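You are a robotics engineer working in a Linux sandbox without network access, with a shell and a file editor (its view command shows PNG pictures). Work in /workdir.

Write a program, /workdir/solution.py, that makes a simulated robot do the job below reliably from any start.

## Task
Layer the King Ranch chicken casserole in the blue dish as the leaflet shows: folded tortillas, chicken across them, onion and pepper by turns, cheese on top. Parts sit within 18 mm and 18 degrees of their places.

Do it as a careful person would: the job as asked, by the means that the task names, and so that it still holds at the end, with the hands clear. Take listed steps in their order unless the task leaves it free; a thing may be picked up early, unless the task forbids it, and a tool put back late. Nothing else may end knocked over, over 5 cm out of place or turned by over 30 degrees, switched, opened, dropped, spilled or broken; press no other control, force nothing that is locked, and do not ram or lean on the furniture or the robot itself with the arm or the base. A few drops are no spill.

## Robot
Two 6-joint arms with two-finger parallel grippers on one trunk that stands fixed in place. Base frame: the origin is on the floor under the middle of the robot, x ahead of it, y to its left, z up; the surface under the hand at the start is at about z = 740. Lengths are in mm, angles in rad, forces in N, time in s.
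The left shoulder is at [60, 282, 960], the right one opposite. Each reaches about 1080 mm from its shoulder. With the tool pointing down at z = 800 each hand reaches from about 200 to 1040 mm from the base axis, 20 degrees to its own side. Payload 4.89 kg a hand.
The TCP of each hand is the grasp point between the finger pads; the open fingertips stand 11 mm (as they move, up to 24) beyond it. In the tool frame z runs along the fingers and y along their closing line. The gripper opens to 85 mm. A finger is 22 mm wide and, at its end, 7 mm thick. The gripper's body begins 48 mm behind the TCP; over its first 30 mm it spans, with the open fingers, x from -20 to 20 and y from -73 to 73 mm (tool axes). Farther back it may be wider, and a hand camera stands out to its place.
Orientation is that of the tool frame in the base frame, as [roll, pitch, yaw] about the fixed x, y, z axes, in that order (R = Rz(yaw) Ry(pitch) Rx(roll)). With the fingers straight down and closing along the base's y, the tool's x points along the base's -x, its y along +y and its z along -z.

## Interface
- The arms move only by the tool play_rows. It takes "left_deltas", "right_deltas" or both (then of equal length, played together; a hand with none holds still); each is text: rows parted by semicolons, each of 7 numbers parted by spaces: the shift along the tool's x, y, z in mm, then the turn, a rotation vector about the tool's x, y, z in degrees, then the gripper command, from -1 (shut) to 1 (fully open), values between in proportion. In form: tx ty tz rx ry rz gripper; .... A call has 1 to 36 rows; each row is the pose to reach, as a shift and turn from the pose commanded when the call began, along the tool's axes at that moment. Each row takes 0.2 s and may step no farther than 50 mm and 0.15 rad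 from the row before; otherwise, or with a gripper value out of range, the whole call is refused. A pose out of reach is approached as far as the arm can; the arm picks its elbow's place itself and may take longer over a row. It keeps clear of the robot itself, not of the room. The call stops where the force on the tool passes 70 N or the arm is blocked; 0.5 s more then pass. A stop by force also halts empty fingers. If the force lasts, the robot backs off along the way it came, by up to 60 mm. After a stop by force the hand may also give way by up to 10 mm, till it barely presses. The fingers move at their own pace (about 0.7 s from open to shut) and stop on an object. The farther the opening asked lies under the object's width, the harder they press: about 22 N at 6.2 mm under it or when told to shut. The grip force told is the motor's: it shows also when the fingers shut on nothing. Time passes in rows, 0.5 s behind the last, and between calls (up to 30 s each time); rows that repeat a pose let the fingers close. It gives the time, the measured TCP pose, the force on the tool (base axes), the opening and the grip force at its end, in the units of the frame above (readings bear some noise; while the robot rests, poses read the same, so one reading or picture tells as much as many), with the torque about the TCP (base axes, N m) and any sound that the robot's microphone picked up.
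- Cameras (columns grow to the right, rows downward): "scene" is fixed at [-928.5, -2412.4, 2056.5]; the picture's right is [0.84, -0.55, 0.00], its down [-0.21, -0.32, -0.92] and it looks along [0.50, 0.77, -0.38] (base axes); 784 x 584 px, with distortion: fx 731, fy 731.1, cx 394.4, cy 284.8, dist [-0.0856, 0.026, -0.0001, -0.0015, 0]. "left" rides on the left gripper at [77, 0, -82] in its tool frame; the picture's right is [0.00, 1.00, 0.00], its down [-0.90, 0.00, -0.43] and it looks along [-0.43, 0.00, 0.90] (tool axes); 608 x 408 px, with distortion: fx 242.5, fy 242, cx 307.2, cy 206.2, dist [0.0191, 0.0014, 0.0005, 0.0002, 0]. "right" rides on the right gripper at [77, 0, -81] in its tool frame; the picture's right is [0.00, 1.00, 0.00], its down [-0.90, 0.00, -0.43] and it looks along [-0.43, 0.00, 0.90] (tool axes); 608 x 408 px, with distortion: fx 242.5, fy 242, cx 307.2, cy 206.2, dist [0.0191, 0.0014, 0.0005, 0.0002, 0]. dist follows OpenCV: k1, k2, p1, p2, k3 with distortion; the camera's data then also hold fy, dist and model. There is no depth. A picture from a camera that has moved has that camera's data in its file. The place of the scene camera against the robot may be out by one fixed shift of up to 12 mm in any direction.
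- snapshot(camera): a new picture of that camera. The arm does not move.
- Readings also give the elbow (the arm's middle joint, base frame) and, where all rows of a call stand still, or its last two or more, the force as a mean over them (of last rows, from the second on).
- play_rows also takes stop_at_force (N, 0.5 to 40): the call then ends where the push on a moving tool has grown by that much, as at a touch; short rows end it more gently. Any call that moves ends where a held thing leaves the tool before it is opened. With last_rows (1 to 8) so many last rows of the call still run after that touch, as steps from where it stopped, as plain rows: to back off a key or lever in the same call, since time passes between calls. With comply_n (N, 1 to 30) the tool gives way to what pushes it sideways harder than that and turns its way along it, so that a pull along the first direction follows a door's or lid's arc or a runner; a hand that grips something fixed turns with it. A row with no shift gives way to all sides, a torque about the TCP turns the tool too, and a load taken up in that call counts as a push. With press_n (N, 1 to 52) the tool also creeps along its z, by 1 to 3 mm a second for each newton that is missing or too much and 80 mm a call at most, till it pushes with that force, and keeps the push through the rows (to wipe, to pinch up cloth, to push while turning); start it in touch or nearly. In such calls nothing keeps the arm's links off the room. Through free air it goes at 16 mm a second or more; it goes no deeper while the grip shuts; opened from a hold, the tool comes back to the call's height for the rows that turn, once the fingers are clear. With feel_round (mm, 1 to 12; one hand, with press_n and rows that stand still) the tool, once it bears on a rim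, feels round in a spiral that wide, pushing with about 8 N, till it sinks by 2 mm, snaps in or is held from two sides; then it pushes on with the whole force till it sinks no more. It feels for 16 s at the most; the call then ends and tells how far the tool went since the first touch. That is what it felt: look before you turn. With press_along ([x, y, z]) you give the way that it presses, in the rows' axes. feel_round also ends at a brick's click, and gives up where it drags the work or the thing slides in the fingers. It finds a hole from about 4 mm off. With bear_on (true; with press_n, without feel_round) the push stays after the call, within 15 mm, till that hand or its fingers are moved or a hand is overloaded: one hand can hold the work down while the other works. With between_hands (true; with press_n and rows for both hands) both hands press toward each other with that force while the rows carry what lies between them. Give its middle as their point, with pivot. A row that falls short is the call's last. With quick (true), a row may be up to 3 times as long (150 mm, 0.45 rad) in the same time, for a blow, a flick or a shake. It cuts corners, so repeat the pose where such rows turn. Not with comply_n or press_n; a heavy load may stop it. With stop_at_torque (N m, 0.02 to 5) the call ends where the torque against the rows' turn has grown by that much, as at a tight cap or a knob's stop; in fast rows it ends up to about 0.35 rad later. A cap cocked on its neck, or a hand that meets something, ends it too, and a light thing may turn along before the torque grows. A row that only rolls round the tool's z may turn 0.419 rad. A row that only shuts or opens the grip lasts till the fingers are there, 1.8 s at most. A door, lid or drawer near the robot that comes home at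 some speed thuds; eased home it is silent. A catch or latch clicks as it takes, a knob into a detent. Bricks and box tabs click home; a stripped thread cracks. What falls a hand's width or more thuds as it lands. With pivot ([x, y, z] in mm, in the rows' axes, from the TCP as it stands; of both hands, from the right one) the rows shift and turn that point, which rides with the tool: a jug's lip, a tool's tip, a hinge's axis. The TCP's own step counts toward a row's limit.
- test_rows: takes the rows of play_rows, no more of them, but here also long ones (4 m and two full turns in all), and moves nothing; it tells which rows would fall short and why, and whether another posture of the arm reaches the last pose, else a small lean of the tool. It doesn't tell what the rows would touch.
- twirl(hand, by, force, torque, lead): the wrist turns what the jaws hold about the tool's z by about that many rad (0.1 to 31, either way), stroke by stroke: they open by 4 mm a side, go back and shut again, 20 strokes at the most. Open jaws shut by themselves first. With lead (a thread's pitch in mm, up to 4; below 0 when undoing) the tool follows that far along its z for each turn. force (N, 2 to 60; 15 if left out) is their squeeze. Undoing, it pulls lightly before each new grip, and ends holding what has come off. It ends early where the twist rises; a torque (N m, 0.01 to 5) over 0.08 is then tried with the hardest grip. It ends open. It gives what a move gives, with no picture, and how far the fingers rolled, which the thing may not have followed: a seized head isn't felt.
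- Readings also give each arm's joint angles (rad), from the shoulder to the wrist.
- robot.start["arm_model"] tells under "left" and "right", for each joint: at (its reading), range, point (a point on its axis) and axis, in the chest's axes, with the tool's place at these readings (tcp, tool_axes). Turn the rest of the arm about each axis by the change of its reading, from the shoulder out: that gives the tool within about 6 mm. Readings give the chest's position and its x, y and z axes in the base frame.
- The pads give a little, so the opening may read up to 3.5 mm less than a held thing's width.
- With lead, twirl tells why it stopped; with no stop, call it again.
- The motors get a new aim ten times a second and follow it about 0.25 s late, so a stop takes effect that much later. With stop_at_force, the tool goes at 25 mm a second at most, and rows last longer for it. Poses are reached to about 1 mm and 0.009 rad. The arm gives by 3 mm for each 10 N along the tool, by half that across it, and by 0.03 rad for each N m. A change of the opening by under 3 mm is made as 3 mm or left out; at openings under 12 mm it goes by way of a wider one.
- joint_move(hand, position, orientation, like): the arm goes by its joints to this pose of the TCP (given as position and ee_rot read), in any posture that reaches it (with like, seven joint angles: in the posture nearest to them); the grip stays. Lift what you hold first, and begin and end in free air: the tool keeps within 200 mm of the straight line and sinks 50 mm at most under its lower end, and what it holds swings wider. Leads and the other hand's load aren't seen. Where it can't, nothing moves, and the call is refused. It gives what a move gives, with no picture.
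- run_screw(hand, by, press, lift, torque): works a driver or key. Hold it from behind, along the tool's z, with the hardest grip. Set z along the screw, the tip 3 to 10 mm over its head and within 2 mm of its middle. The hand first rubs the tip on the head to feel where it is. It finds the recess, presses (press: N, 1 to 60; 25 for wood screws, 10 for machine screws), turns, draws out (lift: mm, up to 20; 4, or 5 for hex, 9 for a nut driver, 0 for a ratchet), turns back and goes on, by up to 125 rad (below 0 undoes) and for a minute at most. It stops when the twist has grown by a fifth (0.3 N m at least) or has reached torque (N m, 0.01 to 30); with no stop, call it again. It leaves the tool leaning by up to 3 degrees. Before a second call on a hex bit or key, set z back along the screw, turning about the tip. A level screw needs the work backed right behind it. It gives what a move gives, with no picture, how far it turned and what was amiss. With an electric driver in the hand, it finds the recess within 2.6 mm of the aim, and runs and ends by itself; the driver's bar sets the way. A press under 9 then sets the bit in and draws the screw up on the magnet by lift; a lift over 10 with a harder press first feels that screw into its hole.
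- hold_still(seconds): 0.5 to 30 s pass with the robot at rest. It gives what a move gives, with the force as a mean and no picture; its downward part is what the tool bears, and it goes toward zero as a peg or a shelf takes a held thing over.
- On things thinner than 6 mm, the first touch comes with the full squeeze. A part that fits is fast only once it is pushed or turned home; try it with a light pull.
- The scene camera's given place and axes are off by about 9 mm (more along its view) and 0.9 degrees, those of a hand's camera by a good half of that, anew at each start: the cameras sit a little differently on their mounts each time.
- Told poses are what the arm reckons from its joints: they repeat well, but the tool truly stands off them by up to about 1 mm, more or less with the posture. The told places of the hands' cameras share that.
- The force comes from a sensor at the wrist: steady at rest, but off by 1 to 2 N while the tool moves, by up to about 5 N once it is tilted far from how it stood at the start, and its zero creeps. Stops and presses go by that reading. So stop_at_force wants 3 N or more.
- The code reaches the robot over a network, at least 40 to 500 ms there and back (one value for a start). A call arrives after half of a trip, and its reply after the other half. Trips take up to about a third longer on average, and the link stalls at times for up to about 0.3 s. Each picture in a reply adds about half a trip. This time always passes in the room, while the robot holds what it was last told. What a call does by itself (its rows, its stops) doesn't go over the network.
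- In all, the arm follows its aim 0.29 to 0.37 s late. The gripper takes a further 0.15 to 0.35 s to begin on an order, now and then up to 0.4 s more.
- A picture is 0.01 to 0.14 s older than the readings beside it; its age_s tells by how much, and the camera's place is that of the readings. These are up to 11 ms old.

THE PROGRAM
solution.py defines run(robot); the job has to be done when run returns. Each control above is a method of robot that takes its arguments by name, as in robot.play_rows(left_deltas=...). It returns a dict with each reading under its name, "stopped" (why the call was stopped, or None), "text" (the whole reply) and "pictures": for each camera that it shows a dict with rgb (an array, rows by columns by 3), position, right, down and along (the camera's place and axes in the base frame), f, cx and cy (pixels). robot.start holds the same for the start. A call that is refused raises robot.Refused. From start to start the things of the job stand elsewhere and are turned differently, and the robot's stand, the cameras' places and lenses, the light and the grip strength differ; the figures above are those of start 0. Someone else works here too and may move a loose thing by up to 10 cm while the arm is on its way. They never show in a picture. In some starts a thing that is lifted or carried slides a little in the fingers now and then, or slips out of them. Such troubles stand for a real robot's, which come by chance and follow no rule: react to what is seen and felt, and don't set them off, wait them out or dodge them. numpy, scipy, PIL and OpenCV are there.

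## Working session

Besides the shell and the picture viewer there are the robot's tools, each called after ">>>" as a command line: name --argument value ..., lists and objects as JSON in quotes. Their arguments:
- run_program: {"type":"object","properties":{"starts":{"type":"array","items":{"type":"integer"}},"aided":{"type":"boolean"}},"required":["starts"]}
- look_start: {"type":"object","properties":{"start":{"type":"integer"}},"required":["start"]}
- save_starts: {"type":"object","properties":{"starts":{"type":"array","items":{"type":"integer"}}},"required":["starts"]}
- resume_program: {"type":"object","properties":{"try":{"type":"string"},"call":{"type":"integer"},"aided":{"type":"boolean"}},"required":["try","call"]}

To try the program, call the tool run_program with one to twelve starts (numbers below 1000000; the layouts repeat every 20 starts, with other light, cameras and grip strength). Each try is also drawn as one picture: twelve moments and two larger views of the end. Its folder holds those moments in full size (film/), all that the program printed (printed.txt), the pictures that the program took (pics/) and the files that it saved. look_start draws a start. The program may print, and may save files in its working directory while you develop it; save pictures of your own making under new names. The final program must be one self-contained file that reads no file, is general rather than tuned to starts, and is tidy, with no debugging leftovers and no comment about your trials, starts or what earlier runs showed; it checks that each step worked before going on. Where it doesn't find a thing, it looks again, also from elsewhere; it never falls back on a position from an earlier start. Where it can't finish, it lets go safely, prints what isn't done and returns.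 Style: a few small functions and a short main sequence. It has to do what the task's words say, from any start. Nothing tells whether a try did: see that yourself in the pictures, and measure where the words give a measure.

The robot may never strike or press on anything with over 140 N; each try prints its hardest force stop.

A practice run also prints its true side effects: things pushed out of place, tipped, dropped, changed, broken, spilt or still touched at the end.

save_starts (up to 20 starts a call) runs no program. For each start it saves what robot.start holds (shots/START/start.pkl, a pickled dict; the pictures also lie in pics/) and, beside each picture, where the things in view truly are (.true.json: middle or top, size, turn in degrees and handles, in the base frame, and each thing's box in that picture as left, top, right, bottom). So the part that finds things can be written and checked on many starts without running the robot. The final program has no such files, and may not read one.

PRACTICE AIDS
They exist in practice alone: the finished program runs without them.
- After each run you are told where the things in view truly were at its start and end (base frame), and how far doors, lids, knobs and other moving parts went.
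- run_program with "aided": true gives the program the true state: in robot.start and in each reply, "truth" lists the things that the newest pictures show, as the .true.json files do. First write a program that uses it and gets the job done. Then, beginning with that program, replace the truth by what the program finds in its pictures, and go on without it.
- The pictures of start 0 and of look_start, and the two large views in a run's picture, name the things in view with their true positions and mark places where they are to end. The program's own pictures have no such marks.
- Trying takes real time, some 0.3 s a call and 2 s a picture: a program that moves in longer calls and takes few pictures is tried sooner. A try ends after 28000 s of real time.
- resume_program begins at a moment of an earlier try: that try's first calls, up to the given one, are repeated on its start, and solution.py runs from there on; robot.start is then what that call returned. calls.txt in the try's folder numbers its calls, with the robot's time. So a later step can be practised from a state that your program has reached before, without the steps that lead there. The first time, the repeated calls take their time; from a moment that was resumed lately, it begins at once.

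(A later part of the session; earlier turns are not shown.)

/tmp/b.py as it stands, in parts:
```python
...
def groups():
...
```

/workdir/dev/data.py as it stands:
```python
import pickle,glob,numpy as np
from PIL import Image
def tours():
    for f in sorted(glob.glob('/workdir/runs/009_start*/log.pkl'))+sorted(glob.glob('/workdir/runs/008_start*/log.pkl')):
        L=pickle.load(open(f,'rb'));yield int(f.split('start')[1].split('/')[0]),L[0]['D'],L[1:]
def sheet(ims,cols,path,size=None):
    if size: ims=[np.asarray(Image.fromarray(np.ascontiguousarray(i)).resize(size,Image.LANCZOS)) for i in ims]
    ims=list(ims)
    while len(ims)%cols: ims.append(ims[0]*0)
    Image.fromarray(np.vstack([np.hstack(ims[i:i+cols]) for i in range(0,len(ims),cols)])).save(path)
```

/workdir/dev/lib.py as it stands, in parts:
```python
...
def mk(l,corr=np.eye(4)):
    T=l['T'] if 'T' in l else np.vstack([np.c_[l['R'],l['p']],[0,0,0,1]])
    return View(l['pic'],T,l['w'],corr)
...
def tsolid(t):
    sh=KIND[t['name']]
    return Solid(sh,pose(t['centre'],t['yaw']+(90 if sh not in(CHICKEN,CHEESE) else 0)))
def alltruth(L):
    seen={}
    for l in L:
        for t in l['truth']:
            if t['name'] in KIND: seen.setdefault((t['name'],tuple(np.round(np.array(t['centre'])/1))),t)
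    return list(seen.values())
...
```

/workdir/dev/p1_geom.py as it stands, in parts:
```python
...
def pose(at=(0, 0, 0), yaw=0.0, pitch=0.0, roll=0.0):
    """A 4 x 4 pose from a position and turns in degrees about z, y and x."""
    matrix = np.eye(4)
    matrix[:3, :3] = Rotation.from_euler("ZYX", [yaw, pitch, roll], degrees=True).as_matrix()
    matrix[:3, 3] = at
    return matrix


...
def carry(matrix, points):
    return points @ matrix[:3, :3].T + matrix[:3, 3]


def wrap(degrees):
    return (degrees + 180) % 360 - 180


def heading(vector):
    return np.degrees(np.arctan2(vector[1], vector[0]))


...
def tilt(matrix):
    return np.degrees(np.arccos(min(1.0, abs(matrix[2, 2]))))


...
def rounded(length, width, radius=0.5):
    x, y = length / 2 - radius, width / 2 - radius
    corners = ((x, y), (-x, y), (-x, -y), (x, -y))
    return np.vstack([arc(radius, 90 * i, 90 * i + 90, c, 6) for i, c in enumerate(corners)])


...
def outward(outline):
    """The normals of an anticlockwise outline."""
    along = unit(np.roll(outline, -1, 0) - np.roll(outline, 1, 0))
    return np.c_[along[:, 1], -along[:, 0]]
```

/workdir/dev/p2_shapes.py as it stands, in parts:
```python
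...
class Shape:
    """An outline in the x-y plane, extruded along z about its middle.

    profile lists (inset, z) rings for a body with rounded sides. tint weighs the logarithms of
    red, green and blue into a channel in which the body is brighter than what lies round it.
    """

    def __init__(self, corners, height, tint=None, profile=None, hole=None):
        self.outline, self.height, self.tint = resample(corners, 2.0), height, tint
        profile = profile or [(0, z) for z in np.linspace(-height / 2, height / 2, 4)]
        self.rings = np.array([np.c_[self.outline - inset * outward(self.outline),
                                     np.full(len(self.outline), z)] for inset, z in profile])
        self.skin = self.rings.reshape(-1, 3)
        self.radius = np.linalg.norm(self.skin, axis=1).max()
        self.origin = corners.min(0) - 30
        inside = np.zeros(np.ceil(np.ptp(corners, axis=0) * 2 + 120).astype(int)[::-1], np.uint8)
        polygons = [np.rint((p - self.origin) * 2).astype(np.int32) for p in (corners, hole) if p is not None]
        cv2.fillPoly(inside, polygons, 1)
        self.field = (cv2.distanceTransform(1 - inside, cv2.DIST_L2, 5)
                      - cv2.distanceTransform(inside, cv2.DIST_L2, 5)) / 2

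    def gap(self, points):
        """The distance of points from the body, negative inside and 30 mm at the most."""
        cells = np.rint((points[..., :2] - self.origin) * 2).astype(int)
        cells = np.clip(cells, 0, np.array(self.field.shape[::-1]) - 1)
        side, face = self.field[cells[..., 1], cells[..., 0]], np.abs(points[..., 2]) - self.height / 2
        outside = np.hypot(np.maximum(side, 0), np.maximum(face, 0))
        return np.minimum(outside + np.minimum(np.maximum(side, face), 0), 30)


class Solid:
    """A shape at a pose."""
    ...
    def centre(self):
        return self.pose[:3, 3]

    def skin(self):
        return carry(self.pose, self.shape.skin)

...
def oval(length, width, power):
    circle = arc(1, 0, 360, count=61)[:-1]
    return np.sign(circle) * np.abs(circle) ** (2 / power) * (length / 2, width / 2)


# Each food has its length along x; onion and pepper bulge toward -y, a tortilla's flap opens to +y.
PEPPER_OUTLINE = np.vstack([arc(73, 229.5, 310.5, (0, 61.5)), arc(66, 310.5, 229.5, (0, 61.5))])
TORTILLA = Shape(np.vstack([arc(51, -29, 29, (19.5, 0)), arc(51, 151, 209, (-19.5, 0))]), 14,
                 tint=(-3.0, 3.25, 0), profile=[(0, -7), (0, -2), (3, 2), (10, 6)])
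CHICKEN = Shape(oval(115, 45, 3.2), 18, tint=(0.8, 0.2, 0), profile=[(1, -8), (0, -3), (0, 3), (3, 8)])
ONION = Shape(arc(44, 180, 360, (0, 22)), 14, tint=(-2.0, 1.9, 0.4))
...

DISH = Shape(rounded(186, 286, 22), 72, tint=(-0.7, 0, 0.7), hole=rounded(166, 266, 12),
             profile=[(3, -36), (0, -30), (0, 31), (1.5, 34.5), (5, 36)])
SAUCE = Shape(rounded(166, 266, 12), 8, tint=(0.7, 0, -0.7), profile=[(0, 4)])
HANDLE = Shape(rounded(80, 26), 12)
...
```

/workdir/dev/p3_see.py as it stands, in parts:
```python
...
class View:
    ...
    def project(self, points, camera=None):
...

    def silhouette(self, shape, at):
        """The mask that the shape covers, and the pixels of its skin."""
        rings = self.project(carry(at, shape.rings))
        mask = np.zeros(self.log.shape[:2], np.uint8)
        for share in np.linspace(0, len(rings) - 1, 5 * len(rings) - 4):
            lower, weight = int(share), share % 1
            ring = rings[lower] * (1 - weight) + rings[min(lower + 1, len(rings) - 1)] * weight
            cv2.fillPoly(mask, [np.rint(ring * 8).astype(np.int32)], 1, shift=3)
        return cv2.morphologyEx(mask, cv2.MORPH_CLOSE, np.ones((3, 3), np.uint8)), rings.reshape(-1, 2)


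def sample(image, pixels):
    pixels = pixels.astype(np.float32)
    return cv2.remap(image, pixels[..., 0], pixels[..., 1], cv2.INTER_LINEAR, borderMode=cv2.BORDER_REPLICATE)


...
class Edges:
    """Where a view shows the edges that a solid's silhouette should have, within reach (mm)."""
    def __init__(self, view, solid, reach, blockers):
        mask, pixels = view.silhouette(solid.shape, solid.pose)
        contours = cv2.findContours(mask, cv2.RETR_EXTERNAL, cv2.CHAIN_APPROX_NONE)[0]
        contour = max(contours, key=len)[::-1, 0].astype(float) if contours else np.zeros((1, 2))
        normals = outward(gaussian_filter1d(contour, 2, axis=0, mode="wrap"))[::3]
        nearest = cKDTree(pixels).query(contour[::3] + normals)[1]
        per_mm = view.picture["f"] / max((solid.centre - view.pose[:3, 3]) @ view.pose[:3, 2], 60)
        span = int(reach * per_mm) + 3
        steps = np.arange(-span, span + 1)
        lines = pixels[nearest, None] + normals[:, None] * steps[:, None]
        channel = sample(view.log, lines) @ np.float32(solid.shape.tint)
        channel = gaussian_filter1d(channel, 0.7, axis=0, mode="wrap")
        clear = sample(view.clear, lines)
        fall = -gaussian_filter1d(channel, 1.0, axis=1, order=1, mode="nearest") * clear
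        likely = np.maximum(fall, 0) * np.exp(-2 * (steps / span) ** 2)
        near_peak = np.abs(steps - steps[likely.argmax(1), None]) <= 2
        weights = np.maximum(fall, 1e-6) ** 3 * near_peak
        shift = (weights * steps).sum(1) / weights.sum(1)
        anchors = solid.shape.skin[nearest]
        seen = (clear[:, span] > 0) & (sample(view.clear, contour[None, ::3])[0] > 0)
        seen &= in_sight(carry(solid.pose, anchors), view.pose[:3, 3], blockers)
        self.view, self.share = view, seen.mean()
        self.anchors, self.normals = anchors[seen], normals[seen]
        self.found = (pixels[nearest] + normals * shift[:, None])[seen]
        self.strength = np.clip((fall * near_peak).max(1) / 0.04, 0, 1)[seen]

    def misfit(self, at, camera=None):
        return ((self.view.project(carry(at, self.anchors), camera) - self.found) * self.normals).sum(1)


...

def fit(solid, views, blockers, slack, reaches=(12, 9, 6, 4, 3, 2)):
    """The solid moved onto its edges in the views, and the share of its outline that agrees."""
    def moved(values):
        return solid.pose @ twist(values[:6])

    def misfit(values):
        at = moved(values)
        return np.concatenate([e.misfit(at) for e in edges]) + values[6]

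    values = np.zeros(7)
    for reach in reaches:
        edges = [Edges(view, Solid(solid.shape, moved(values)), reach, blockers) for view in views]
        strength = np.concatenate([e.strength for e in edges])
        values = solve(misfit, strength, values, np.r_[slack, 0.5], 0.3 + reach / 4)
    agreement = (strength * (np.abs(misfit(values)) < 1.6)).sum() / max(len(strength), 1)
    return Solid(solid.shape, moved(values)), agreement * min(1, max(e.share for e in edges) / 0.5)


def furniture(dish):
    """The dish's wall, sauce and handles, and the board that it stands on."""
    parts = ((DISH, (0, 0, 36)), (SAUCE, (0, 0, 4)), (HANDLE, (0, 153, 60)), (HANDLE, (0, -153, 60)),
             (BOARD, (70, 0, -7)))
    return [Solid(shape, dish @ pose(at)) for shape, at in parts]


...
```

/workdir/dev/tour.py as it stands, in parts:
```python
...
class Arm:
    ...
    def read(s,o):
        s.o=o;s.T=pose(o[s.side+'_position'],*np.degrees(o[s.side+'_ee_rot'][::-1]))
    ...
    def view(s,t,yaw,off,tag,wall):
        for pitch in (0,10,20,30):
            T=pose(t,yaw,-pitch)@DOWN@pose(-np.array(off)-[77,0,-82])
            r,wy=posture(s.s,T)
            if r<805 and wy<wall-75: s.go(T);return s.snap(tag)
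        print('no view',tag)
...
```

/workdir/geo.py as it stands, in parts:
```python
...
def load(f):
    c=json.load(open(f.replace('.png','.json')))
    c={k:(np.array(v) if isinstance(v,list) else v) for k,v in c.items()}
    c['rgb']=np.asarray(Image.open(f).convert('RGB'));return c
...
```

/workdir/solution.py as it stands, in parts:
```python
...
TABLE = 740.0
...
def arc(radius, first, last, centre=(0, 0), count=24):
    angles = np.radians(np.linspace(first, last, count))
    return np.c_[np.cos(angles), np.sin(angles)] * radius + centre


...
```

```bash
cd /workdir/dev; python - <<'E'
s=open('p2_shapes.py').read()
s=s.replace('''    profile lists (inset, z) rings for a body with rounded sides. tint weighs the logarithms of
    red, green and blue into a channel in which the body is brighter than what lies round it.
''','''    profile lists rings (z, inset along x, inset along y, shift along y) for a body with rounded
    sides. tint weighs the logarithms of red, green and blue into a channel in which the body is
    brighter than what lies round it.
''')
s=s.replace('''[(0, z) for z in np.linspace(-height / 2, height / 2, 4)]
        self.rings = np.array([np.c_[self.outline - inset * outward(self.outline),
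                                     np.full(len(self.outline), z)] for inset, z in profile])''','''[(z, 0, 0, 0) for z in np.linspace(-height / 2, height / 2, 4)]
        self.rings = np.array([np.insert(self.outline - outward(self.outline) * inset + (0, shift), 2, z, 1)
                               for z, *inset, shift in profile])''')
s=s.replace("profile=[(0, -7), (0, -2), (3, 2), (10, 6)])","profile=[(-7, 0, 2.6, 3), (-1, 4, 0.3, -0.7), (5, 11, 5.5, -3.5)])")
s=s.replace("oval(115, 45, 3.2), 18, tint=(0.8, 0.2, 0), profile=[(1, -8), (0, -3), (0, 3), (3, 8)])","oval(114.5, 46.4, 2.8), 18, tint=(0.8, 0.2, 0),\n                profile=[(-8, 1, 1.3, 0), (-3, 0, 0, 0), (3, 0, 0, 0), (8, 3, 2.3, 0)])")
s=s.replace("profile=[(3, -36), (0, -30), (0, 31), (1.5, 34.5), (5, 36)])","profile=[(-36, 3, 3, 0), (-30, 0, 0, 0), (31, 0, 0, 0), (35, 2, 2, 0)])")
s=s.replace("profile=[(0, 4)]","profile=[(4, 0, 0, 0)]")
s=s.replace("arc(73, 229.5, 310.5, (0, 61.5)), arc(66, 310.5, 229.5, (0, 61.5))","arc(73.6, 230, 310, (0, 61.5)), arc(65.4, 310, 230, (0, 61.5))")
open('p2_shapes.py','w').write(s)
E
python /tmp/b.py
```

```text
folded tortilla 35677 mad 0.9096568008860201
0 1  -5.7  -6.3  -2.1  -0.9  -0.6   0.3   0.8   1.2     -
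0 -1   1.4   1.6   0.3  -0.0  -0.0  -0.2  -0.9  -1.9     -
20 1  -1.6  -1.8  -1.2  -0.9  -0.6   0.3   0.9   1.2     -
20 -1   1.2   1.5   0.3  -0.1  -0.1  -0.2  -0.9  -2.0     -
40 1  -0.9  -1.5  -1.1  -0.9  -0.7   0.3   0.9   1.2     -
40 -1   1.5   1.7   0.4  -0.0  -0.1  -0.2  -1.0  -1.9     -
end 0 1   3.1   0.7   0.0   0.3   0.4   0.4   0.2   0.2     -
end 0 -1   2.6   0.6  -0.7  -1.0  -1.0  -1.0  -0.8  -0.7     -
end 8 1   3.6   1.3   0.7   1.0   1.1   0.9   0.6   0.6     -
end 8 -1  -1.8  -0.8  -1.5  -3.0  -3.3  -3.0  -2.6  -2.1     -
end 16 1   0.0   0.4   0.6   0.8   0.9   1.0   0.8   0.7     -
end 16 -1  -1.6  -1.6  -2.3  -1.9  -1.3  -1.4  -0.9  -1.7     -
chicken piece 25446 mad 0.49366688198228514
0 1   0.1  -0.2  -0.5  -0.1   0.2   0.0   0.0   0.4     -
0 -1  -0.1  -0.2  -0.4  -0.2  -0.2  -0.2  -0.2   0.1     -
20 1   0.6   0.1  -0.3   0.1   0.3   0.1  -0.3  -0.4     -
20 -1   0.4   0.1  -0.2   0.3   0.4  -0.0  -0.1   0.1     -
40 1   0.0  -0.0  -0.2  -0.1  -0.4  -0.3  -0.6  -1.2     -
40 -1  -0.4  -0.8  -0.3  -0.1  -0.2  -0.1  -0.1   0.3   3.8
end 0 1   0.0  -0.4  -0.4  -0.1  -0.0   0.1  -0.2  -0.6     -
end 0 -1   0.7   0.4   0.2   0.5   0.4   0.3   0.3   0.4     -
end 8 1   0.1  -0.2  -0.3  -0.2  -0.1  -0.3  -0.7  -1.5     -
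end 8 -1  -0.2  -0.6  -0.1  -0.1  -0.0   0.1   0.2   0.1     -
end 16 1  -0.7   0.1   0.2  -0.0  -0.1  -0.1   0.0  -0.6     -
end 16 -1     -  -0.7  -0.3  -0.0  -0.2  -0.1  -0.1  -0.3     -
red pepper strip 3951 mad 0.6273083013887254
0 1     -     -     -     -     -     -     -     -     -
0 -1     -   0.0  -0.6  -0.5  -1.0  -0.5  -0.0   0.1     -
20 1     -   0.1  -0.1  -0.3  -0.6  -0.4  -0.3   0.1     -
20 -1     -  -0.1  -0.4  -0.8  -0.9  -0.8  -0.5  -0.4     -
40 1     -   0.5   0.0   0.3   0.1   0.3   0.1   0.0     -
40 -1     -     -     -     -     -     -     -     -     -
end 0 1   1.1   0.0   0.3   0.3  -0.1  -0.1   0.0   0.1     -
end 0 -1     -  -1.0  -0.5  -0.6  -0.9  -0.7  -0.8  -1.3     -
end 8 1   0.2  -0.1  -0.1   0.0  -0.2  -0.2  -0.1   0.5     -
end 8 -1     -     -     -     -     -     -     -     -     -
end 16 1     -     -     -     -     -     -     -     -     -
end 16 -1     -     -     -     -     -     -     -     -     -
```

```bash
cd /workdir/dev; python - <<'E'
s=open('p2_shapes.py').read()
s=s.replace('''    profile lists rings (z, inset along x, inset along y, shift along y) for a body with rounded
    sides. tint weighs the logarithms of red, green and blue into a channel in which the body is
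    brighter than what lies round it.
''','''    profile lists the boxes (z, half length, lowest y, highest y) that the outline is scaled into
    for a body with rounded sides. tint weighs the logarithms of red, green and blue into a channel
    in which the body is brighter than what lies round it.
''')
a=s.index("        profile = profile or");b=s.index("        self.skin = ")
s=s[:a]+'''        (x, y), (half, high), low = self.outline.T, self.outline.max(0), self.outline[:, 1].min()
        profile = profile or [(z, half, low, high) for z in np.linspace(-height / 2, height / 2, 4)]
        self.rings = np.array([np.c_[x * length / half, np.interp(y, (low, high), span), np.full(len(x), z)]
                               for z, length, *span in profile])
'''+s[b:]
s=s.replace("profile=[(-7, 0, 2.6, 3), (-1, 4, 0.3, -0.7), (5, 11, 5.5, -3.5)])","profile=[(-7, 70.5, -20, 25), (-1, 67, -25, 24), (5, 60, -22, 16)])")
s=s.replace("[(-8, 1, 1.3, 0), (-3, 0, 0, 0), (3, 0, 0, 0), (8, 3, 2.3, 0)]","[(-8, 56.3, -22, 22), (-3, 57.3, -23.2, 23.2), (3, 57.3, -23.2, 23.2), (8, 54.3, -21, 21)]")
s=s.replace("[(-36, 3, 3, 0), (-30, 0, 0, 0), (31, 0, 0, 0), (35, 2, 2, 0)]","[(-36, 90, -140, 140), (-30, 93, -143, 143), (31, 93, -143, 143), (35, 91, -141, 141)]")
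s=s.replace("[(4, 0, 0, 0)]","[(4, 83, -133, 133)]")
s=s.replace("arc(73.6, 230, 310, (0, 61.5)), arc(65.4, 310, 230, (0, 61.5))","arc(74, 230, 310, (0, 61.5)), arc(65, 310, 230, (0, 61.5))")
open('p2_shapes.py','w').write(s)
E
cat > /tmp/c.py <<'E'
exec(open('/tmp/b.py').read().split("for t,V,B in groups")[0])
from scipy.optimize import least_squares
G=[(tsolid(t).pose,V,B) for t,V,B in groups() if t['name']=='folded tortilla'][::2]
def mkshape(p):
    r=p[12];a=np.degrees(np.arcsin(25/r))
    return Shape(np.vstack([arc(r,-a,a,(70.5-r,0)),arc(r,180-a,180+a,(r-70.5,0))]),14,tint=TORTILLA.tint,profile=p[:12].reshape(3,4).tolist())
p=np.array([-7,70.5,-20,25,-1,67,-25,24,5,60,-22,16,51.])
for it in range(4):
    sh=mkshape(p);E=[]
    for P,V,B in G:
        so,a=fit(Solid(sh,P),V,B,(3,3,.1,.1,.1,3),(4,3))
        for v in V:
            e=Edges(v,so,5,B)
            if len(e.anchors): E.append((e,so.pose,cKDTree(sh.skin).query(e.anchors)[1]))
    n=sh.rings.shape[1];X,Y=sh.outline.T
    def res(q):
        pr=q[:12].reshape(3,4);dx=(lambda r:np.sqrt(r*r-Y*Y)-r)
        XX=X+np.sign(X)*(dx(q[12])-dx(p[12]))*np.minimum(1,np.abs(X)/62)
        sk=np.vstack([np.c_[XX*l/X.max(),np.interp(Y,(Y.min(),Y.max()),(lo,hi)),np.full(n,z)] for z,l,lo,hi in pr])
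        return np.concatenate([e.strength*((e.view.project(carry(P,sk[i]))-e.found)*e.normals).sum(1) for e,P,i in E]+[3*(q-p)])
    r=least_squares(res,p,loss='soft_l1',f_scale=0.7,max_nfev=8);print(np.median(np.abs(res(p))),r.x);p=r.x
E
python /tmp/c.py
```

```text
0.6794247612594319 [ -5.8  70.4 -23.6  25.4  -1.1  68.  -25.3  25.2   2.9  61.7 -23.3  20.4  60. ]
0.45585829031922764 [ -5.6  70.4 -23.1  25.3  -0.8  67.6 -25.2  25.1   2.7  62.1 -23.5  22.5  70. ]
0.45104883257832984 [ -5.5  70.3 -23.   25.3  -0.9  67.6 -25.1  25.1   2.6  62.3 -23.6  22.4  76.4]
0.43313190314102834 [ -5.5  70.3 -23.   25.3  -1.1  67.7 -25.1  25.2   2.6  62.6 -23.7  22.5  81. ]
```

```bash
cd /workdir/dev; python - <<'E'
s=open('p2_shapes.py').read()
a=s.index("TORTILLA = ");b=s.index("CHICKEN = ")
s=s[:a]+'''TORTILLA = Shape(np.vstack([arc(70.5, -21, 21), arc(70.5, 159, 201)]), 14, tint=(-3.0, 3.25, 0),
                 profile=[(-5.5, 70.4, -23, 25.3), (-1, 67.7, -25.1, 25.1), (2.7, 62.5, -23.6, 22.5)])
'''+s[b:]
s=s.replace('''        self.radius = np.linalg.norm(self.skin, axis=1).max()
''','''        self.hull = np.vstack([np.insert(self.outline[::2], 2, z, 1) for z in (-height / 2, 0, height / 2)])
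        self.radius = np.linalg.norm(self.hull, axis=1).max()
''')
s=s.replace('''    def skin(self):
        return carry(self.pose, self.shape.skin)''','''    def hull(self):
        return carry(self.pose, self.shape.hull)''')
open('p2_shapes.py','w').write(s)
s=open('p3_see.py').read()
s=s.replace("        self.strength = np.clip(","        self.raw = (fall * near_peak).max(1)[seen]\n        self.strength = np.clip(")
open('p3_see.py','w').write(s)
E
cat > /tmp/b.py <<'E'
import sys;sys.path.insert(0,'/workdir/dev')
from lib import *
C=pickle.load(open('corr.pkl','rb'))
R={};Cc={}
for s,D,L in tours():
    F=furniture(pose(D-[0,0,8]));T=alltruth(L);P=[tsolid(t) for t in T]
    for side in('left','right'):
        V=[mk(l,C[s,side]) for l in L if l['side']==side]
        v=[mk(l,C[s,side]) for l in L if l['side']==side and l['tag']=='cal'][0]
        ref=np.median(v.log[v.silhouette(SAUCE,F[1].pose)[0]>0],0)
        for v in V:
          for t,p in zip(T,P):
            if t['tilt']<16 and np.linalg.norm(v.pose[:3,3]-p.centre)<450 and (p.centre-v.pose[:3,3])@v.pose[:3,2]>120:
                e=Edges(v,p,5,F[:1])
                if e.share>.9 and len(e.raw)>15:
                    R.setdefault(t['name'],[]).append(np.percentile(e.raw,[20,50]))
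                    m=cv2.erode(v.silhouette(p.shape,p.pose)[0],np.ones((3,3),np.uint8))>0
                    if m.sum()>10:
                        c=np.median(v.log[m],0);Cc.setdefault(t['name'],[]).append([c[1]-c[0],c[2]-c[0],(c-ref)[1]-(c-ref)[0],(c-ref)[2]-(c-ref)[0],c[0]])
np.set_printoptions(precision=2)
for n in R:
    print(n,len(R[n]),'fall20',np.percentile(np.array(R[n])[:,0],[1,10,50]),'fall50',np.percentile(np.array(R[n])[:,1],[1,10,50]))
    for q in np.percentile(Cc[n],[0.5,5,50,95,99.5],axis=0).T: print('    ',q)
E
python /tmp/b.py
```

```text
folded tortilla 270 fall20 [0.01 0.03 0.17] fall50 [0.14 0.17 0.2 ]
     [-0.18 -0.16 -0.11 -0.07 -0.06]
     [-0.59 -0.56 -0.46 -0.32 -0.28]
     [0.1  0.1  0.13 0.15 0.16]
     [0.09 0.11 0.16 0.24 0.36]
     [4.76 4.86 5.09 5.35 5.55]
chicken piece 361 fall20 [0.08 0.1  0.14] fall50 [0.11 0.14 0.19]
     [-0.28 -0.26 -0.21 -0.14 -0.  ]
     [-0.72 -0.69 -0.58 -0.42 -0.06]
     [-0.    0.01  0.04  0.08  0.26]
     [-0.05 -0.03  0.04  0.17  0.6 ]
     [5.05 5.15 5.35 5.57 5.58]
cheese slice 401 fall20 [0.1  0.12 0.14] fall50 [0.13 0.15 0.16]
     [-0.49 -0.47 -0.4  -0.34 -0.31]
     [-1.63 -1.58 -1.37 -1.02 -0.85]
     [-0.21 -0.19 -0.16 -0.12 -0.07]
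     [-0.93 -0.9  -0.79 -0.41 -0.2 ]
     [4.86 5.   5.22 5.47 5.56]
red pepper strip 65 fall20 [0.13 0.14 0.16] fall50 [0.16 0.17 0.18]
     [-1.15 -1.09 -0.96 -0.83 -0.81]
     [-1.57 -1.37 -1.18 -0.96 -0.94]
     [-0.91 -0.83 -0.71 -0.6  -0.55]
     [-0.92 -0.73 -0.55 -0.39 -0.33]
     [4.42 4.47 4.71 4.93 5.01]
green pepper strip 59 fall20 [0.12 0.13 0.15] fall50 [0.15 0.15 0.16]
     [0.12 0.15 0.22 0.3  0.3 ]
     [-0.73 -0.7  -0.48 -0.35 -0.3 ]
     [0.36 0.4  0.48 0.5  0.51]
     [-0.03  0.    0.14  0.2   0.21]
     [3.65 3.86 4.2  4.4  4.54]
half onion slice 102 fall20 [0.01 0.07 0.15] fall50 [0.1  0.13 0.18]
     [-0.11 -0.1  -0.05  0.    0.02]
     [-0.32 -0.29 -0.2  -0.09 -0.07]
     [0.16 0.18 0.2  0.26 0.27]
     [0.35 0.37 0.42 0.57 0.63]
     [4.97 5.15 5.4  5.56 5.57]
```

```bash
cd /workdir/dev; python - <<'E'
s=open('p2_shapes.py').read()
a=s.index("# Each food has");b=s.index("DISH = Shape")
s=s[:a]+'''class Food(Shape):
    """A kind of part. colour is the logarithm of its green and of its blue over its red."""

    def __init__(self, name, colour, *args, **kwargs):
        super().__init__(*args, **kwargs)
        self.name, self.colour = name, np.array(colour)


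# Each food has its length along x; onion and pepper bulge toward -y, a tortilla's flap opens to +y.
PEPPER_OUTLINE = np.vstack([arc(74, 230, 310, (0, 61.5)), arc(65, 310, 230, (0, 61.5))])
TORTILLA = Food("tortilla", (-0.11, -0.45), np.vstack([arc(70.5, -21, 21), arc(70.5, 159, 201)]), 14,
                tint=(-3.0, 3.25, 0),
                profile=[(-5.5, 70.4, -23, 25.3), (-1, 67.7, -25.1, 25.1), (2.7, 62.5, -23.6, 22.5)])
CHICKEN = Food("chicken", (-0.21, -0.55), oval(114.5, 46.4, 2.8), 18, tint=(0.8, 0.2, 0),
               profile=[(-8, 56.3, -22, 22), (-3, 57.3, -23.2, 23.2), (3, 57.3, -23.2, 23.2), (8, 54.3, -21, 21)])
ONION = Food("onion", (-0.05, -0.2), arc(44, 180, 360, (0, 22)), 14, tint=(-2.0, 1.9, 0.4))
GREEN_PEPPER = Food("green pepper", (0.22, -0.5), PEPPER_OUTLINE, 14, tint=(-1.2, 1.5, -0.3))
RED_PEPPER = Food("red pepper", (-0.96, -1.18), PEPPER_OUTLINE, 14, tint=(1.2, -1.2, 0))
CHEESE = Food("cheese", (-0.4, -1.3), rounded(76, 50), 10, tint=(0.9, 0.1, -0.8))
PEPPERS = (GREEN_PEPPER, RED_PEPPER)
FOODS = (TORTILLA, CHICKEN, ONION, *PEPPERS, CHEESE)

'''+s[b:]
open('p2_shapes.py','w').write(s)
E
cat > p4_find.py <<'E'


# ---------------------------------------------------------------- finding

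CELL = 3.0


@lru_cache(maxsize=None)
def template(shape, yaw):
    """The slopes that the shape's outline leaves in a plan view."""
    outline = shape.outline @ pose(yaw=yaw)[:2, :2].T
    half = int(shape.radius / CELL) + 1
    slopes = np.zeros((2 * half + 1, 2 * half + 1, 2), np.float32)
    np.add.at(slopes, tuple(np.rint(outline / CELL).astype(int).T + half), -outward(outline) / len(outline))
    return slopes


def scan(view, shapes, low, high, hidden=()):
    """Rough poses (score, solid) of the shapes in a box, seen in a plan view at the box's floor."""
    grid = np.stack(np.meshgrid(*(np.arange(low[i], high[i], CELL) for i in (0, 1)), low[2], indexing="ij"), -1)
    grid = grid[:, :, 0]
    pixels, clear = view.project(grid), view.clear.copy()
    for solid in hidden:
        clear &= 1 - view.silhouette(solid.shape, solid.pose)[0]
    valid = (sample(clear, pixels) > 0) & (np.linalg.norm(grid - view.pose[:3, 3], axis=-1) < 650)
    if valid.sum() < 100:
        return []
    window = np.ix_(*(np.arange(at.min(), at.max() + 1) for at in np.nonzero(valid)))
    plan = cv2.GaussianBlur(sample(view.log, pixels)[window], (0, 0), 0.9)
    guesses = []
    for shape in shapes:
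        slopes = np.stack(np.gradient(plan @ np.float32(shape.tint)), -1)
        slopes *= valid[window][..., None] / np.sqrt((slopes ** 2).sum(-1, keepdims=True) + 0.06 ** 2)
        half = len(template(shape, 0)) // 2
        slopes = np.pad(slopes, ((half, half), (half, half), (0, 0)))
        yaws = range(0, 360 if shape in (ONION, *PEPPERS) else 180, 10)
        scores = np.array([cv2.matchTemplate(slopes, template(shape, yaw), cv2.TM_CCORR) for yaw in yaws])
        best = scores.max(0)
        for i, j in np.argwhere((best > 0.4) & (best == cv2.dilate(best, np.ones((15, 15))))):
            guesses.append((best[i, j], Solid(shape, pose(grid[window][i, j], yaws[scores[:, i, j].argmax()]))))
    return sorted(guesses, key=lambda guess: -guess[0])


def colour_match(view, solid):
    """1 where the picture has the food's colour inside its outline, falling toward 0 for others."""
    inside = view.log[(view.silhouette(solid.shape, solid.pose)[0] & view.clear) > 0]
    unclipped = inside[inside.max(1) < np.log(258)]
    if len(unclipped) <= len(inside) / 10:
        return float(len(inside) > 0 and solid.shape not in PEPPERS)
    chroma = np.median(unclipped[:, 1:] - unclipped[:, :1], 0)
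    spread = np.array([0.07, 0.17]) + 0.17 * np.abs(solid.shape.colour)
    return np.exp(-max(0, np.linalg.norm((chroma - solid.shape.colour) / spread) - 1.3) ** 2)
E
cat > /tmp/b.py <<'E'
import sys;sys.path.insert(0,'/workdir/dev')
from lib import *
import time
C=pickle.load(open('corr.pkl','rb'))
good={};bad={};tt=[]
for s,D,L in tours():
    F=furniture(pose(D-[0,0,8]));T=alltruth(L);P=[tsolid(t) for t in T]
    for l in L:
        if l['tag'] not in('survey','over') and np.random.rand()>.25: continue
        v=mk(l,C[s,l['side']]);t0=time.time()
        G=scan(v,FOODS,D+[-260,-590,1],D+[310,590,0],F[:1]);tt.append(time.time()-t0)
        hit={}
        for sc,g in G:
            cm=colour_match(v,g)
            d=[np.linalg.norm(g.centre[:2]-p.centre[:2]) if p.shape is g.shape else 999 for p in P]
            if min(d)<22: hit.setdefault(np.argmin(d),(sc,cm))
            elif cm>.3: bad.setdefault(g.shape.name,[]).append((round(float(sc),2),round(float(cm),2),s,(g.centre-D).astype(int)[:2].tolist()))
        for i,p in enumerate(P):
            e=Edges(v,p,5,F[:1])
            if e.share>.95 and len(e.raw)>15 and np.linalg.norm(p.centre-v.pose[:3,3])<550: good.setdefault(p.shape.name,[]).append((*hit.get(i,(0,0)),s,T[i]['tilt']))
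print(np.mean(tt),len(tt));np.set_printoptions(precision=2)
for n in good:
    g=np.array(good[n]);print(n,len(g),'score',np.percentile(g[:,0],[0,2,10,50]),'col',np.percentile(g[g[:,0]>0,1],[0,2,10,50]),g[np.argsort(g[:,0])[:5]][:,[0,2,3]].tolist())
    b=sorted(bad.get(n,[]),reverse=True);print('   bad',len(b),b[:6])
E
python /tmp/b.py
```

```text
0.6528319083914464 196
tortilla 182 score [0.5  0.58 0.82 0.94] col [1. 1. 1. 1.] [[0.4993654191493988, 21.0, 0.0], [0.5579285621643066, 14.0, 0.0], [0.5644021034240723, 23.0, 0.0], [0.5760538578033447, 13.0, 0.0], [0.5826954245567322, 2.0, 0.0]]
   bad 1312 [(0.76, 0.87, 21, [277, -29]), (0.75, 0.87, 21, [280, -23]), (0.74, 1.0, 16, [271, -107]), (0.74, 1.0, 14, [-179, -506]), (0.71, 1.0, 14, [-176, -470]), (0.7, 1.0, 4, [274, -137])]
chicken 242 score [0.72 0.79 0.92 0.96] col [1. 1. 1. 1.] [[0.7247583270072937, 18.0, 12.0], [0.742215096950531, 18.0, 12.0], [0.7568842172622681, 14.0, 0.0], [0.7644491791725159, 14.0, 0.0], [0.7708593606948853, 18.0, 12.0]]
   bad 1744 [(0.89, 1.0, 4, [4, 241]), (0.87, 1.0, 14, [-26, 223]), (0.87, 1.0, 10, [-29, 223]), (0.87, 0.96, 11, [145, 223]), (0.87, 0.92, 11, [142, 223]), (0.86, 1.0, 21, [142, 304])]
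cheese 222 score [0.79 0.86 0.89 0.93] col [0.93 1.   1.   1.  ] [[0.7879788875579834, 5.0, 0.0], [0.8281141519546509, 16.0, 0.0], [0.8435760736465454, 16.0, 0.0], [0.8454504013061523, 18.0, 0.0], [0.8582934141159058, 5.0, 0.0]]
   bad 337 [(0.68, 0.5, 9, [31, -251]), (0.64, 0.64, 9, [34, -248]), (0.64, 0.42, 7, [31, -248]), (0.62, 0.56, 5, [-44, -236]), (0.62, 0.31, 10, [31, -242]), (0.61, 0.33, 21, [28, -245])]
onion 109 score [0.63 0.78 0.86 0.93] col [0.95 1.   1.   1.  ] [[0.6292104721069336, 13.0, 19.0], [0.7292799949645996, 10.0, 15.0], [0.7782667875289917, 13.0, 28.0], [0.7943021655082703, 18.0, 19.0], [0.7959427833557129, 12.0, 15.0]]
   bad 1013 [(0.75, 0.81, 4, [-14, 238]), (0.75, 0.4, 13, [109, -251]), (0.74, 0.66, 11, [-149, -92]), (0.74, 0.61, 5, [253, 304]), (0.74, 0.37, 13, [232, -257]), (0.73, 0.83, 12, [-83, -260])]
red pepper 45 score [0.   0.65 0.89 0.92] col [0.49 0.75 1.   1.  ] [[0.0, 4.0, 0.0], [0.744204044342041, 21.0, 90.0], [0.8593312501907349, 18.0, 0.0], [0.8668718338012695, 23.0, 0.0], [0.8853107690811157, 23.0, 0.0]]
   bad 4 [(0.9, 1.0, 4, [139, 430]), (0.54, 1.0, 16, [82, 364]), (0.46, 0.64, 4, [127, 418]), (0.42, 0.32, 14, [181, -110])]
green pepper 34 score [0.73 0.75 0.78 0.92] col [1. 1. 1. 1.] [[0.7267723083496094, 9.0, 90.0], [0.7559570670127869, 9.0, 90.0], [0.7591222524642944, 9.0, 90.0], [0.77186119556427, 13.0, 90.0], [0.7896620035171509, 13.0, 90.0]]
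   bad 2 [(0.59, 1.0, 11, [-152, 133]), (0.54, 1.0, 23, [13, 382])]
```

```bash
cd /workdir/dev; python - <<'E'
s=open('p3_see.py').read()
s=s.replace("        self.raw = (fall * near_peak).max(1)[seen]\n","")
s=s.replace("""    agreement = (strength * (np.abs(misfit(values)) < 1.6)).sum() / max(len(strength), 1)
""","""    agreement = (strength / (1 + (misfit(values) / 1.8) ** 4)).sum() / max(len(strength), 1)
""")
s=s.replace("""        self.view, self.share = view, seen.mean()
""","""        self.view, self.share = view, seen.mean() * (len(contour) > 30)
""")
s=s.replace("reaches=(12, 9, 6, 4, 3, 2)","reaches=(12, 9, 6, 4, 3, 3)")
s=s.replace('''    def silhouette(self''','''    def shows(self, point):
        local = (point - self.pose[:3, 3]) @ self.pose[:3, :3]
        return 60 < local[2] < 600 and sample(self.clear, self.project(point)[None, None]).any()

    def silhouette(self''')
open('p3_see.py','w').write(s)
E
cat >> p4_find.py <<'E'


def flap_outward(part, views):
    """The tortilla turned so that the curved edge of its flap lies toward +y."""
    def crease(at):
        lines = np.stack([arc(radius, 35, 145, (0, -50), 40) for radius in np.arange(64, 78)], 1)
        total = 0
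        for view in views:
            pixels = view.project(carry(at, np.insert(lines, 2, 5, 2)))
            bend = gaussian_filter1d(sample(view.log, pixels).mean(2), 1.2, axis=1, order=2)[:, 3:-3]
            total += (np.abs(gaussian_filter1d(bend, 1.5, axis=0)).max(1) * sample(view.clear, pixels).min(1)).sum()
        return total

    return Solid(TORTILLA, max((part.pose, part.pose @ pose(yaw=180)), key=crease))


def refine(guess, eye, views, fixed):
    """The best fit of a rough guess: flat, leaning over the board's edge, or a pepper on its back."""
    def at_height(z):
        at = guess.pose.copy()
        at[:3, 3] += (guess.centre - eye) * (z - guess.centre[2]) / (guess.centre[2] - eye[2])
        return at

    shape, board = guess.shape, fixed[-1]
    flat, free = (20, 20, 1, 1, 1, 20), (20, 20, 15, 40, 25, 20)
    floor = TABLE + (BOARD.height if board.gap(np.r_[guess.centre[:2], board.centre[2]]) < 0 else 0)
    starts = [(at_height(floor + shape.height / 2), flat, 0.03), (at_height(floor + shape.height / 2), free, 0)]
    ring = np.insert(arc(10, 0, 345) + guess.centre[:2], 2, board.centre[2], 1)
    if abs(board.gap(ring).mean()) < 29:
        downhill = pose(yaw=15 * board.gap(ring).argmax())
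        leaning = at_height(TABLE + 17)
        leaning[:3, :3] = (downhill @ pose(pitch=22) @ downhill.T @ leaning)[:3, :3]
        starts.append((leaning, free, 0))
    if shape in PEPPERS:
        starts += [(at_height(floor + 12) @ pose(roll=roll), (20, 5, 20, 10, 20, 10), 0) for roll in (90, -90)]
    best = (0, guess)
    for at, slack, bonus in starts:
        part, agreement = fit(Solid(shape, at), views, fixed[:-1], slack)
        best = max(best, (agreement + bonus, part), key=lambda option: option[0])
        if best[0] > 0.96 or best[0] < 0.25 and shape not in PEPPERS:
            break
    return best[0] * max(colour_match(view, best[1]) for view in views), best[1]


def overlap(one, other):
    return np.mean(other.gap(carry(one.pose, one.shape.hull * 0.6)) < 1) > 0.25


def find(views, low, high, fixed):
    """The loose parts that the views show in a box, the surest first."""
    guesses = [(score * colour_match(view, guess), guess, view) for view in views
               for score, guess in scan(view, FOODS, low, high, fixed[:1])]
    fitted, tried = [], []
    for score, guess, view in sorted(guesses, key=lambda entry: -entry[0]):
        seeing = [v for v in views if v is view or v.shows(guess.centre)]
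        repeat = sum(guess.shape is old.shape and np.linalg.norm(guess.centre - old.centre) < 15 for old in tried)
        if score < 0.55 or repeat > 1 or any(sure > 0.85 and overlap(guess, part) for sure, part in fitted):
            continue
        tried.append(guess)
        fitted.append(refine(guess, view.pose[:3, 3], seeing, fixed))
    parts = []
    for sure, part in sorted(fitted, key=lambda entry: -entry[0]):
        if sure > 0.6 and not any(overlap(part, other) for other in parts):
            parts.append(flap_outward(part, views) if part.shape is TORTILLA else part)
            parts[-1].sure = sure
    return parts
E
cat > /tmp/b.py <<'E'
import sys;sys.path.insert(0,'/workdir/dev')
from lib import *
import time
from multiprocessing import Pool
cv2.setNumThreads(1)
C=pickle.load(open('corr.pkl','rb'))
def job(a):
    s,D,L=a;out=[]
    F=furniture(pose(D-[0,0,8]));T=alltruth(L);P=[tsolid(t) for t in T]
    V=[mk(l,C[s,l['side']]) for l in L if l['tag'] in('survey','over')]
    t0=time.time();parts=find(V,D+[-260,-590,1],D+[310,590,0],F)
    out.append('%d found %d t=%.1f'%(s,len(parts),time.time()-t0))
    for p in parts:
        d=[np.linalg.norm(p.centre[:2]-q.centre[:2]) if q.shape is p.shape else 999 for q in P];i=np.argmin(d)
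        dy=wrap(heading(p.pose[:3,0])-heading(P[i].pose[:3,0]))
        if p.shape in(CHICKEN,CHEESE): dy=wrap(2*dy)/2
        if d[i]>5 or abs(dy)>6 or p.sure<.8 or abs(tilt(p.pose)-T[i]['tilt'])>7: out.append('    %s sure %.2f err %s dyaw %.0f tilt %.0f/%d at %s'%(p.shape.name,p.sure,p.centre-P[i].centre,dy,tilt(p.pose),T[i]['tilt'],(p.centre-D).astype(int)))
    return '\n'.join(out)
with Pool(2) as p:
    for r in p.imap(job,list(tours())): print(r)
E
OMP_NUM_THREADS=1 OPENBLAS_NUM_THREADS=1 python /tmp/b.py
```

```text
10 found 18 t=7.9
    tortilla sure 0.71 err [ 129.1 -368.4  -13.9] dyaw -89 tilt 0/0 at [ 284 -143  -14]
    onion sure 0.70 err [ 47.7 321.   11. ] dyaw -173 tilt 50/15 at [ 283 -103    5]
11 found 18 t=7.7
    onion sure 1.03 err [-0.7  0.4 -7. ] dyaw 2 tilt 0/12 at [-141 -270  -14]
    chicken sure 0.99 err [-0.5  2.   0.1] dyaw 1 tilt 9/0 at [-145  -90  -12]
    green pepper sure 0.95 err [-0.4 -2.  -6. ] dyaw -1 tilt 9/0 at [-144  156  -21]
    onion sure 0.76 err [123.  297.    8.2] dyaw 174 tilt 52/0 at [272 -86   7]
    onion sure 0.71 err [144.3 252.6 -11.1] dyaw -2 tilt 8/0 at [ 294 -130  -12]
12 found 16 t=7.2
    chicken sure 0.94 err [ 2.4 -0.8  5.4] dyaw 1 tilt 22/0 at [ -86 -262    6]
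    onion sure 0.93 err [ 3.7 -4.8 -2. ] dyaw 2 tilt 23/15 at [ 207 -423   -5]
    chicken sure 0.89 err [ 1.  -1.4  4.4] dyaw 1 tilt 10/0 at [ 212 -258    5]
    chicken sure 0.86 err [ 1.1 -1.8  3.7] dyaw 1 tilt 14/0 at [ 111 -257    4]
13 found 17 t=7.9
    onion sure 1.00 err [ 0.7 -2.4 -8.2] dyaw 7 tilt 22/28 at [ -86 -420  -12]
    green pepper sure 0.99 err [-0.  -0.2 -1. ] dyaw 90 tilt 90/90 at [  9 431 -11]
    chicken sure 0.98 err [ 1.  -1.2  4.1] dyaw -0 tilt 20/0 at [ -96 -228    5]
    tortilla sure 0.71 err [ 127.8 -333.1  -13.9] dyaw -91 tilt 0/0 at [ 282 -108  -14]
14 found 17 t=7.4
    onion sure 1.00 err [-0.6  0.6 -5.9] dyaw 2 tilt 0/13 at [-148 -225  -14]
    green pepper sure 0.94 err [0.2 0.8 1.5] dyaw -0 tilt 10/0 at [-121  220  -13]
    chicken sure 0.91 err [-0.1 -1.8  2. ] dyaw 0 tilt 8/0 at [ 109 -257    3]
    onion sure 0.72 err [ 90.6 249.9 -14. ] dyaw -59 tilt 0/0 at [ 306 -136  -14]
16 found 17 t=7.4
    chicken sure 0.99 err [  1.9  -3.  -11. ] dyaw -3 tilt 0/12 at [-123 -384  -12]
    onion sure 0.99 err [ 0.2  0.3 -8.9] dyaw -0 tilt 0/27 at [-131 -233  -14]
    onion sure 0.80 err [ 85.4 307.9  -4.3] dyaw 59 tilt 54/0 at [276 -90  -5]
18 found 18 t=7.9
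    tortilla sure 0.73 err [ 154.8 -370.2  -13.9] dyaw 90 tilt 0/0 at [ 309 -145  -14]
    onion sure 0.70 err [100.6 297.7   2.2] dyaw -12 tilt 28/19 at [ 280 -115    0]
2 found 17 t=6.4
    onion sure 0.72 err [ 56.4 219.2 -18. ] dyaw 77 tilt 51/0 at [ 302 -185  -19]
4 found 20 t=8.7
    chicken sure 0.97 err [ 2.1 -1.4  4. ] dyaw 1 tilt 20/0 at [ -92 -224    4]
    chicken sure 0.93 err [ 0.4 -0.3  5.8] dyaw 1 tilt 20/0 at [ 203 -246    6]
    tortilla sure 0.76 err [ 143.3 -366.6  -20.1] dyaw -94 tilt 19/0 at [ 298 -141  -21]
    onion sure 0.64 err [  13.6 -137.9  -12. ] dyaw 67 tilt 0/14 at [-106 -549  -15]
    tortilla sure 0.62 err [131.5 -80.5  -1.1] dyaw 93 tilt 29/0 at [286 144  -2]
    onion sure 0.61 err [ 24.1 239.    3.7] dyaw -113 tilt 31/0 at [ 270 -123    2]
5 found 18 t=7.9
    chicken sure 0.96 err [-0.1 -0.1  4.6] dyaw 1 tilt 18/0 at [ 189 -256    5]
    onion sure 0.93 err [-2.2  0.6  6.5] dyaw 1 tilt 16/0 at [ 208 -378    5]
    chicken sure 0.89 err [ 68.5 590.6  -6.4] dyaw 3 tilt 34/0 at [258 334  -5]
    onion sure 0.68 err [ 53.4 282.2   7.1] dyaw 33 tilt 25/0 at [264 -96   6]
    onion sure 0.66 err [ 83.4 227.9 -13.9] dyaw -141 tilt 0/0 at [ 294 -151  -14]
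7 found 17 t=8.3
    tortilla sure 0.69 err [ 129.1 -367.3  -13.9] dyaw -90 tilt 0/0 at [ 284 -142  -14]
9 found 16 t=9.0
    green pepper sure 0.95 err [ 1.6  0.7 -2.6] dyaw 91 tilt 90/90 at [-77 434 -12]
    chicken sure 0.95 err [ 2.4 -1.1  4.6] dyaw -0 tilt 20/0 at [ -64 -228    5]
21 found 17 t=10.4
    red pepper sure 0.98 err [ 0.1  0.2 -1.6] dyaw -88 tilt 47/90 at [147 427 -11]
    onion sure 0.64 err [ 65.3 371.6 -14.7] dyaw 90 tilt 25/0 at [278 -27 -15]
23 found 18 t=9.5
    onion sure 0.66 err [ 67.5 228.2   5.1] dyaw -19 tilt 28/0 at [ 276 -179    4]
    chicken sure 0.61 err [-49.  227.2  -8.4] dyaw 5 tilt 24/0 at [179 -21  -7]
```

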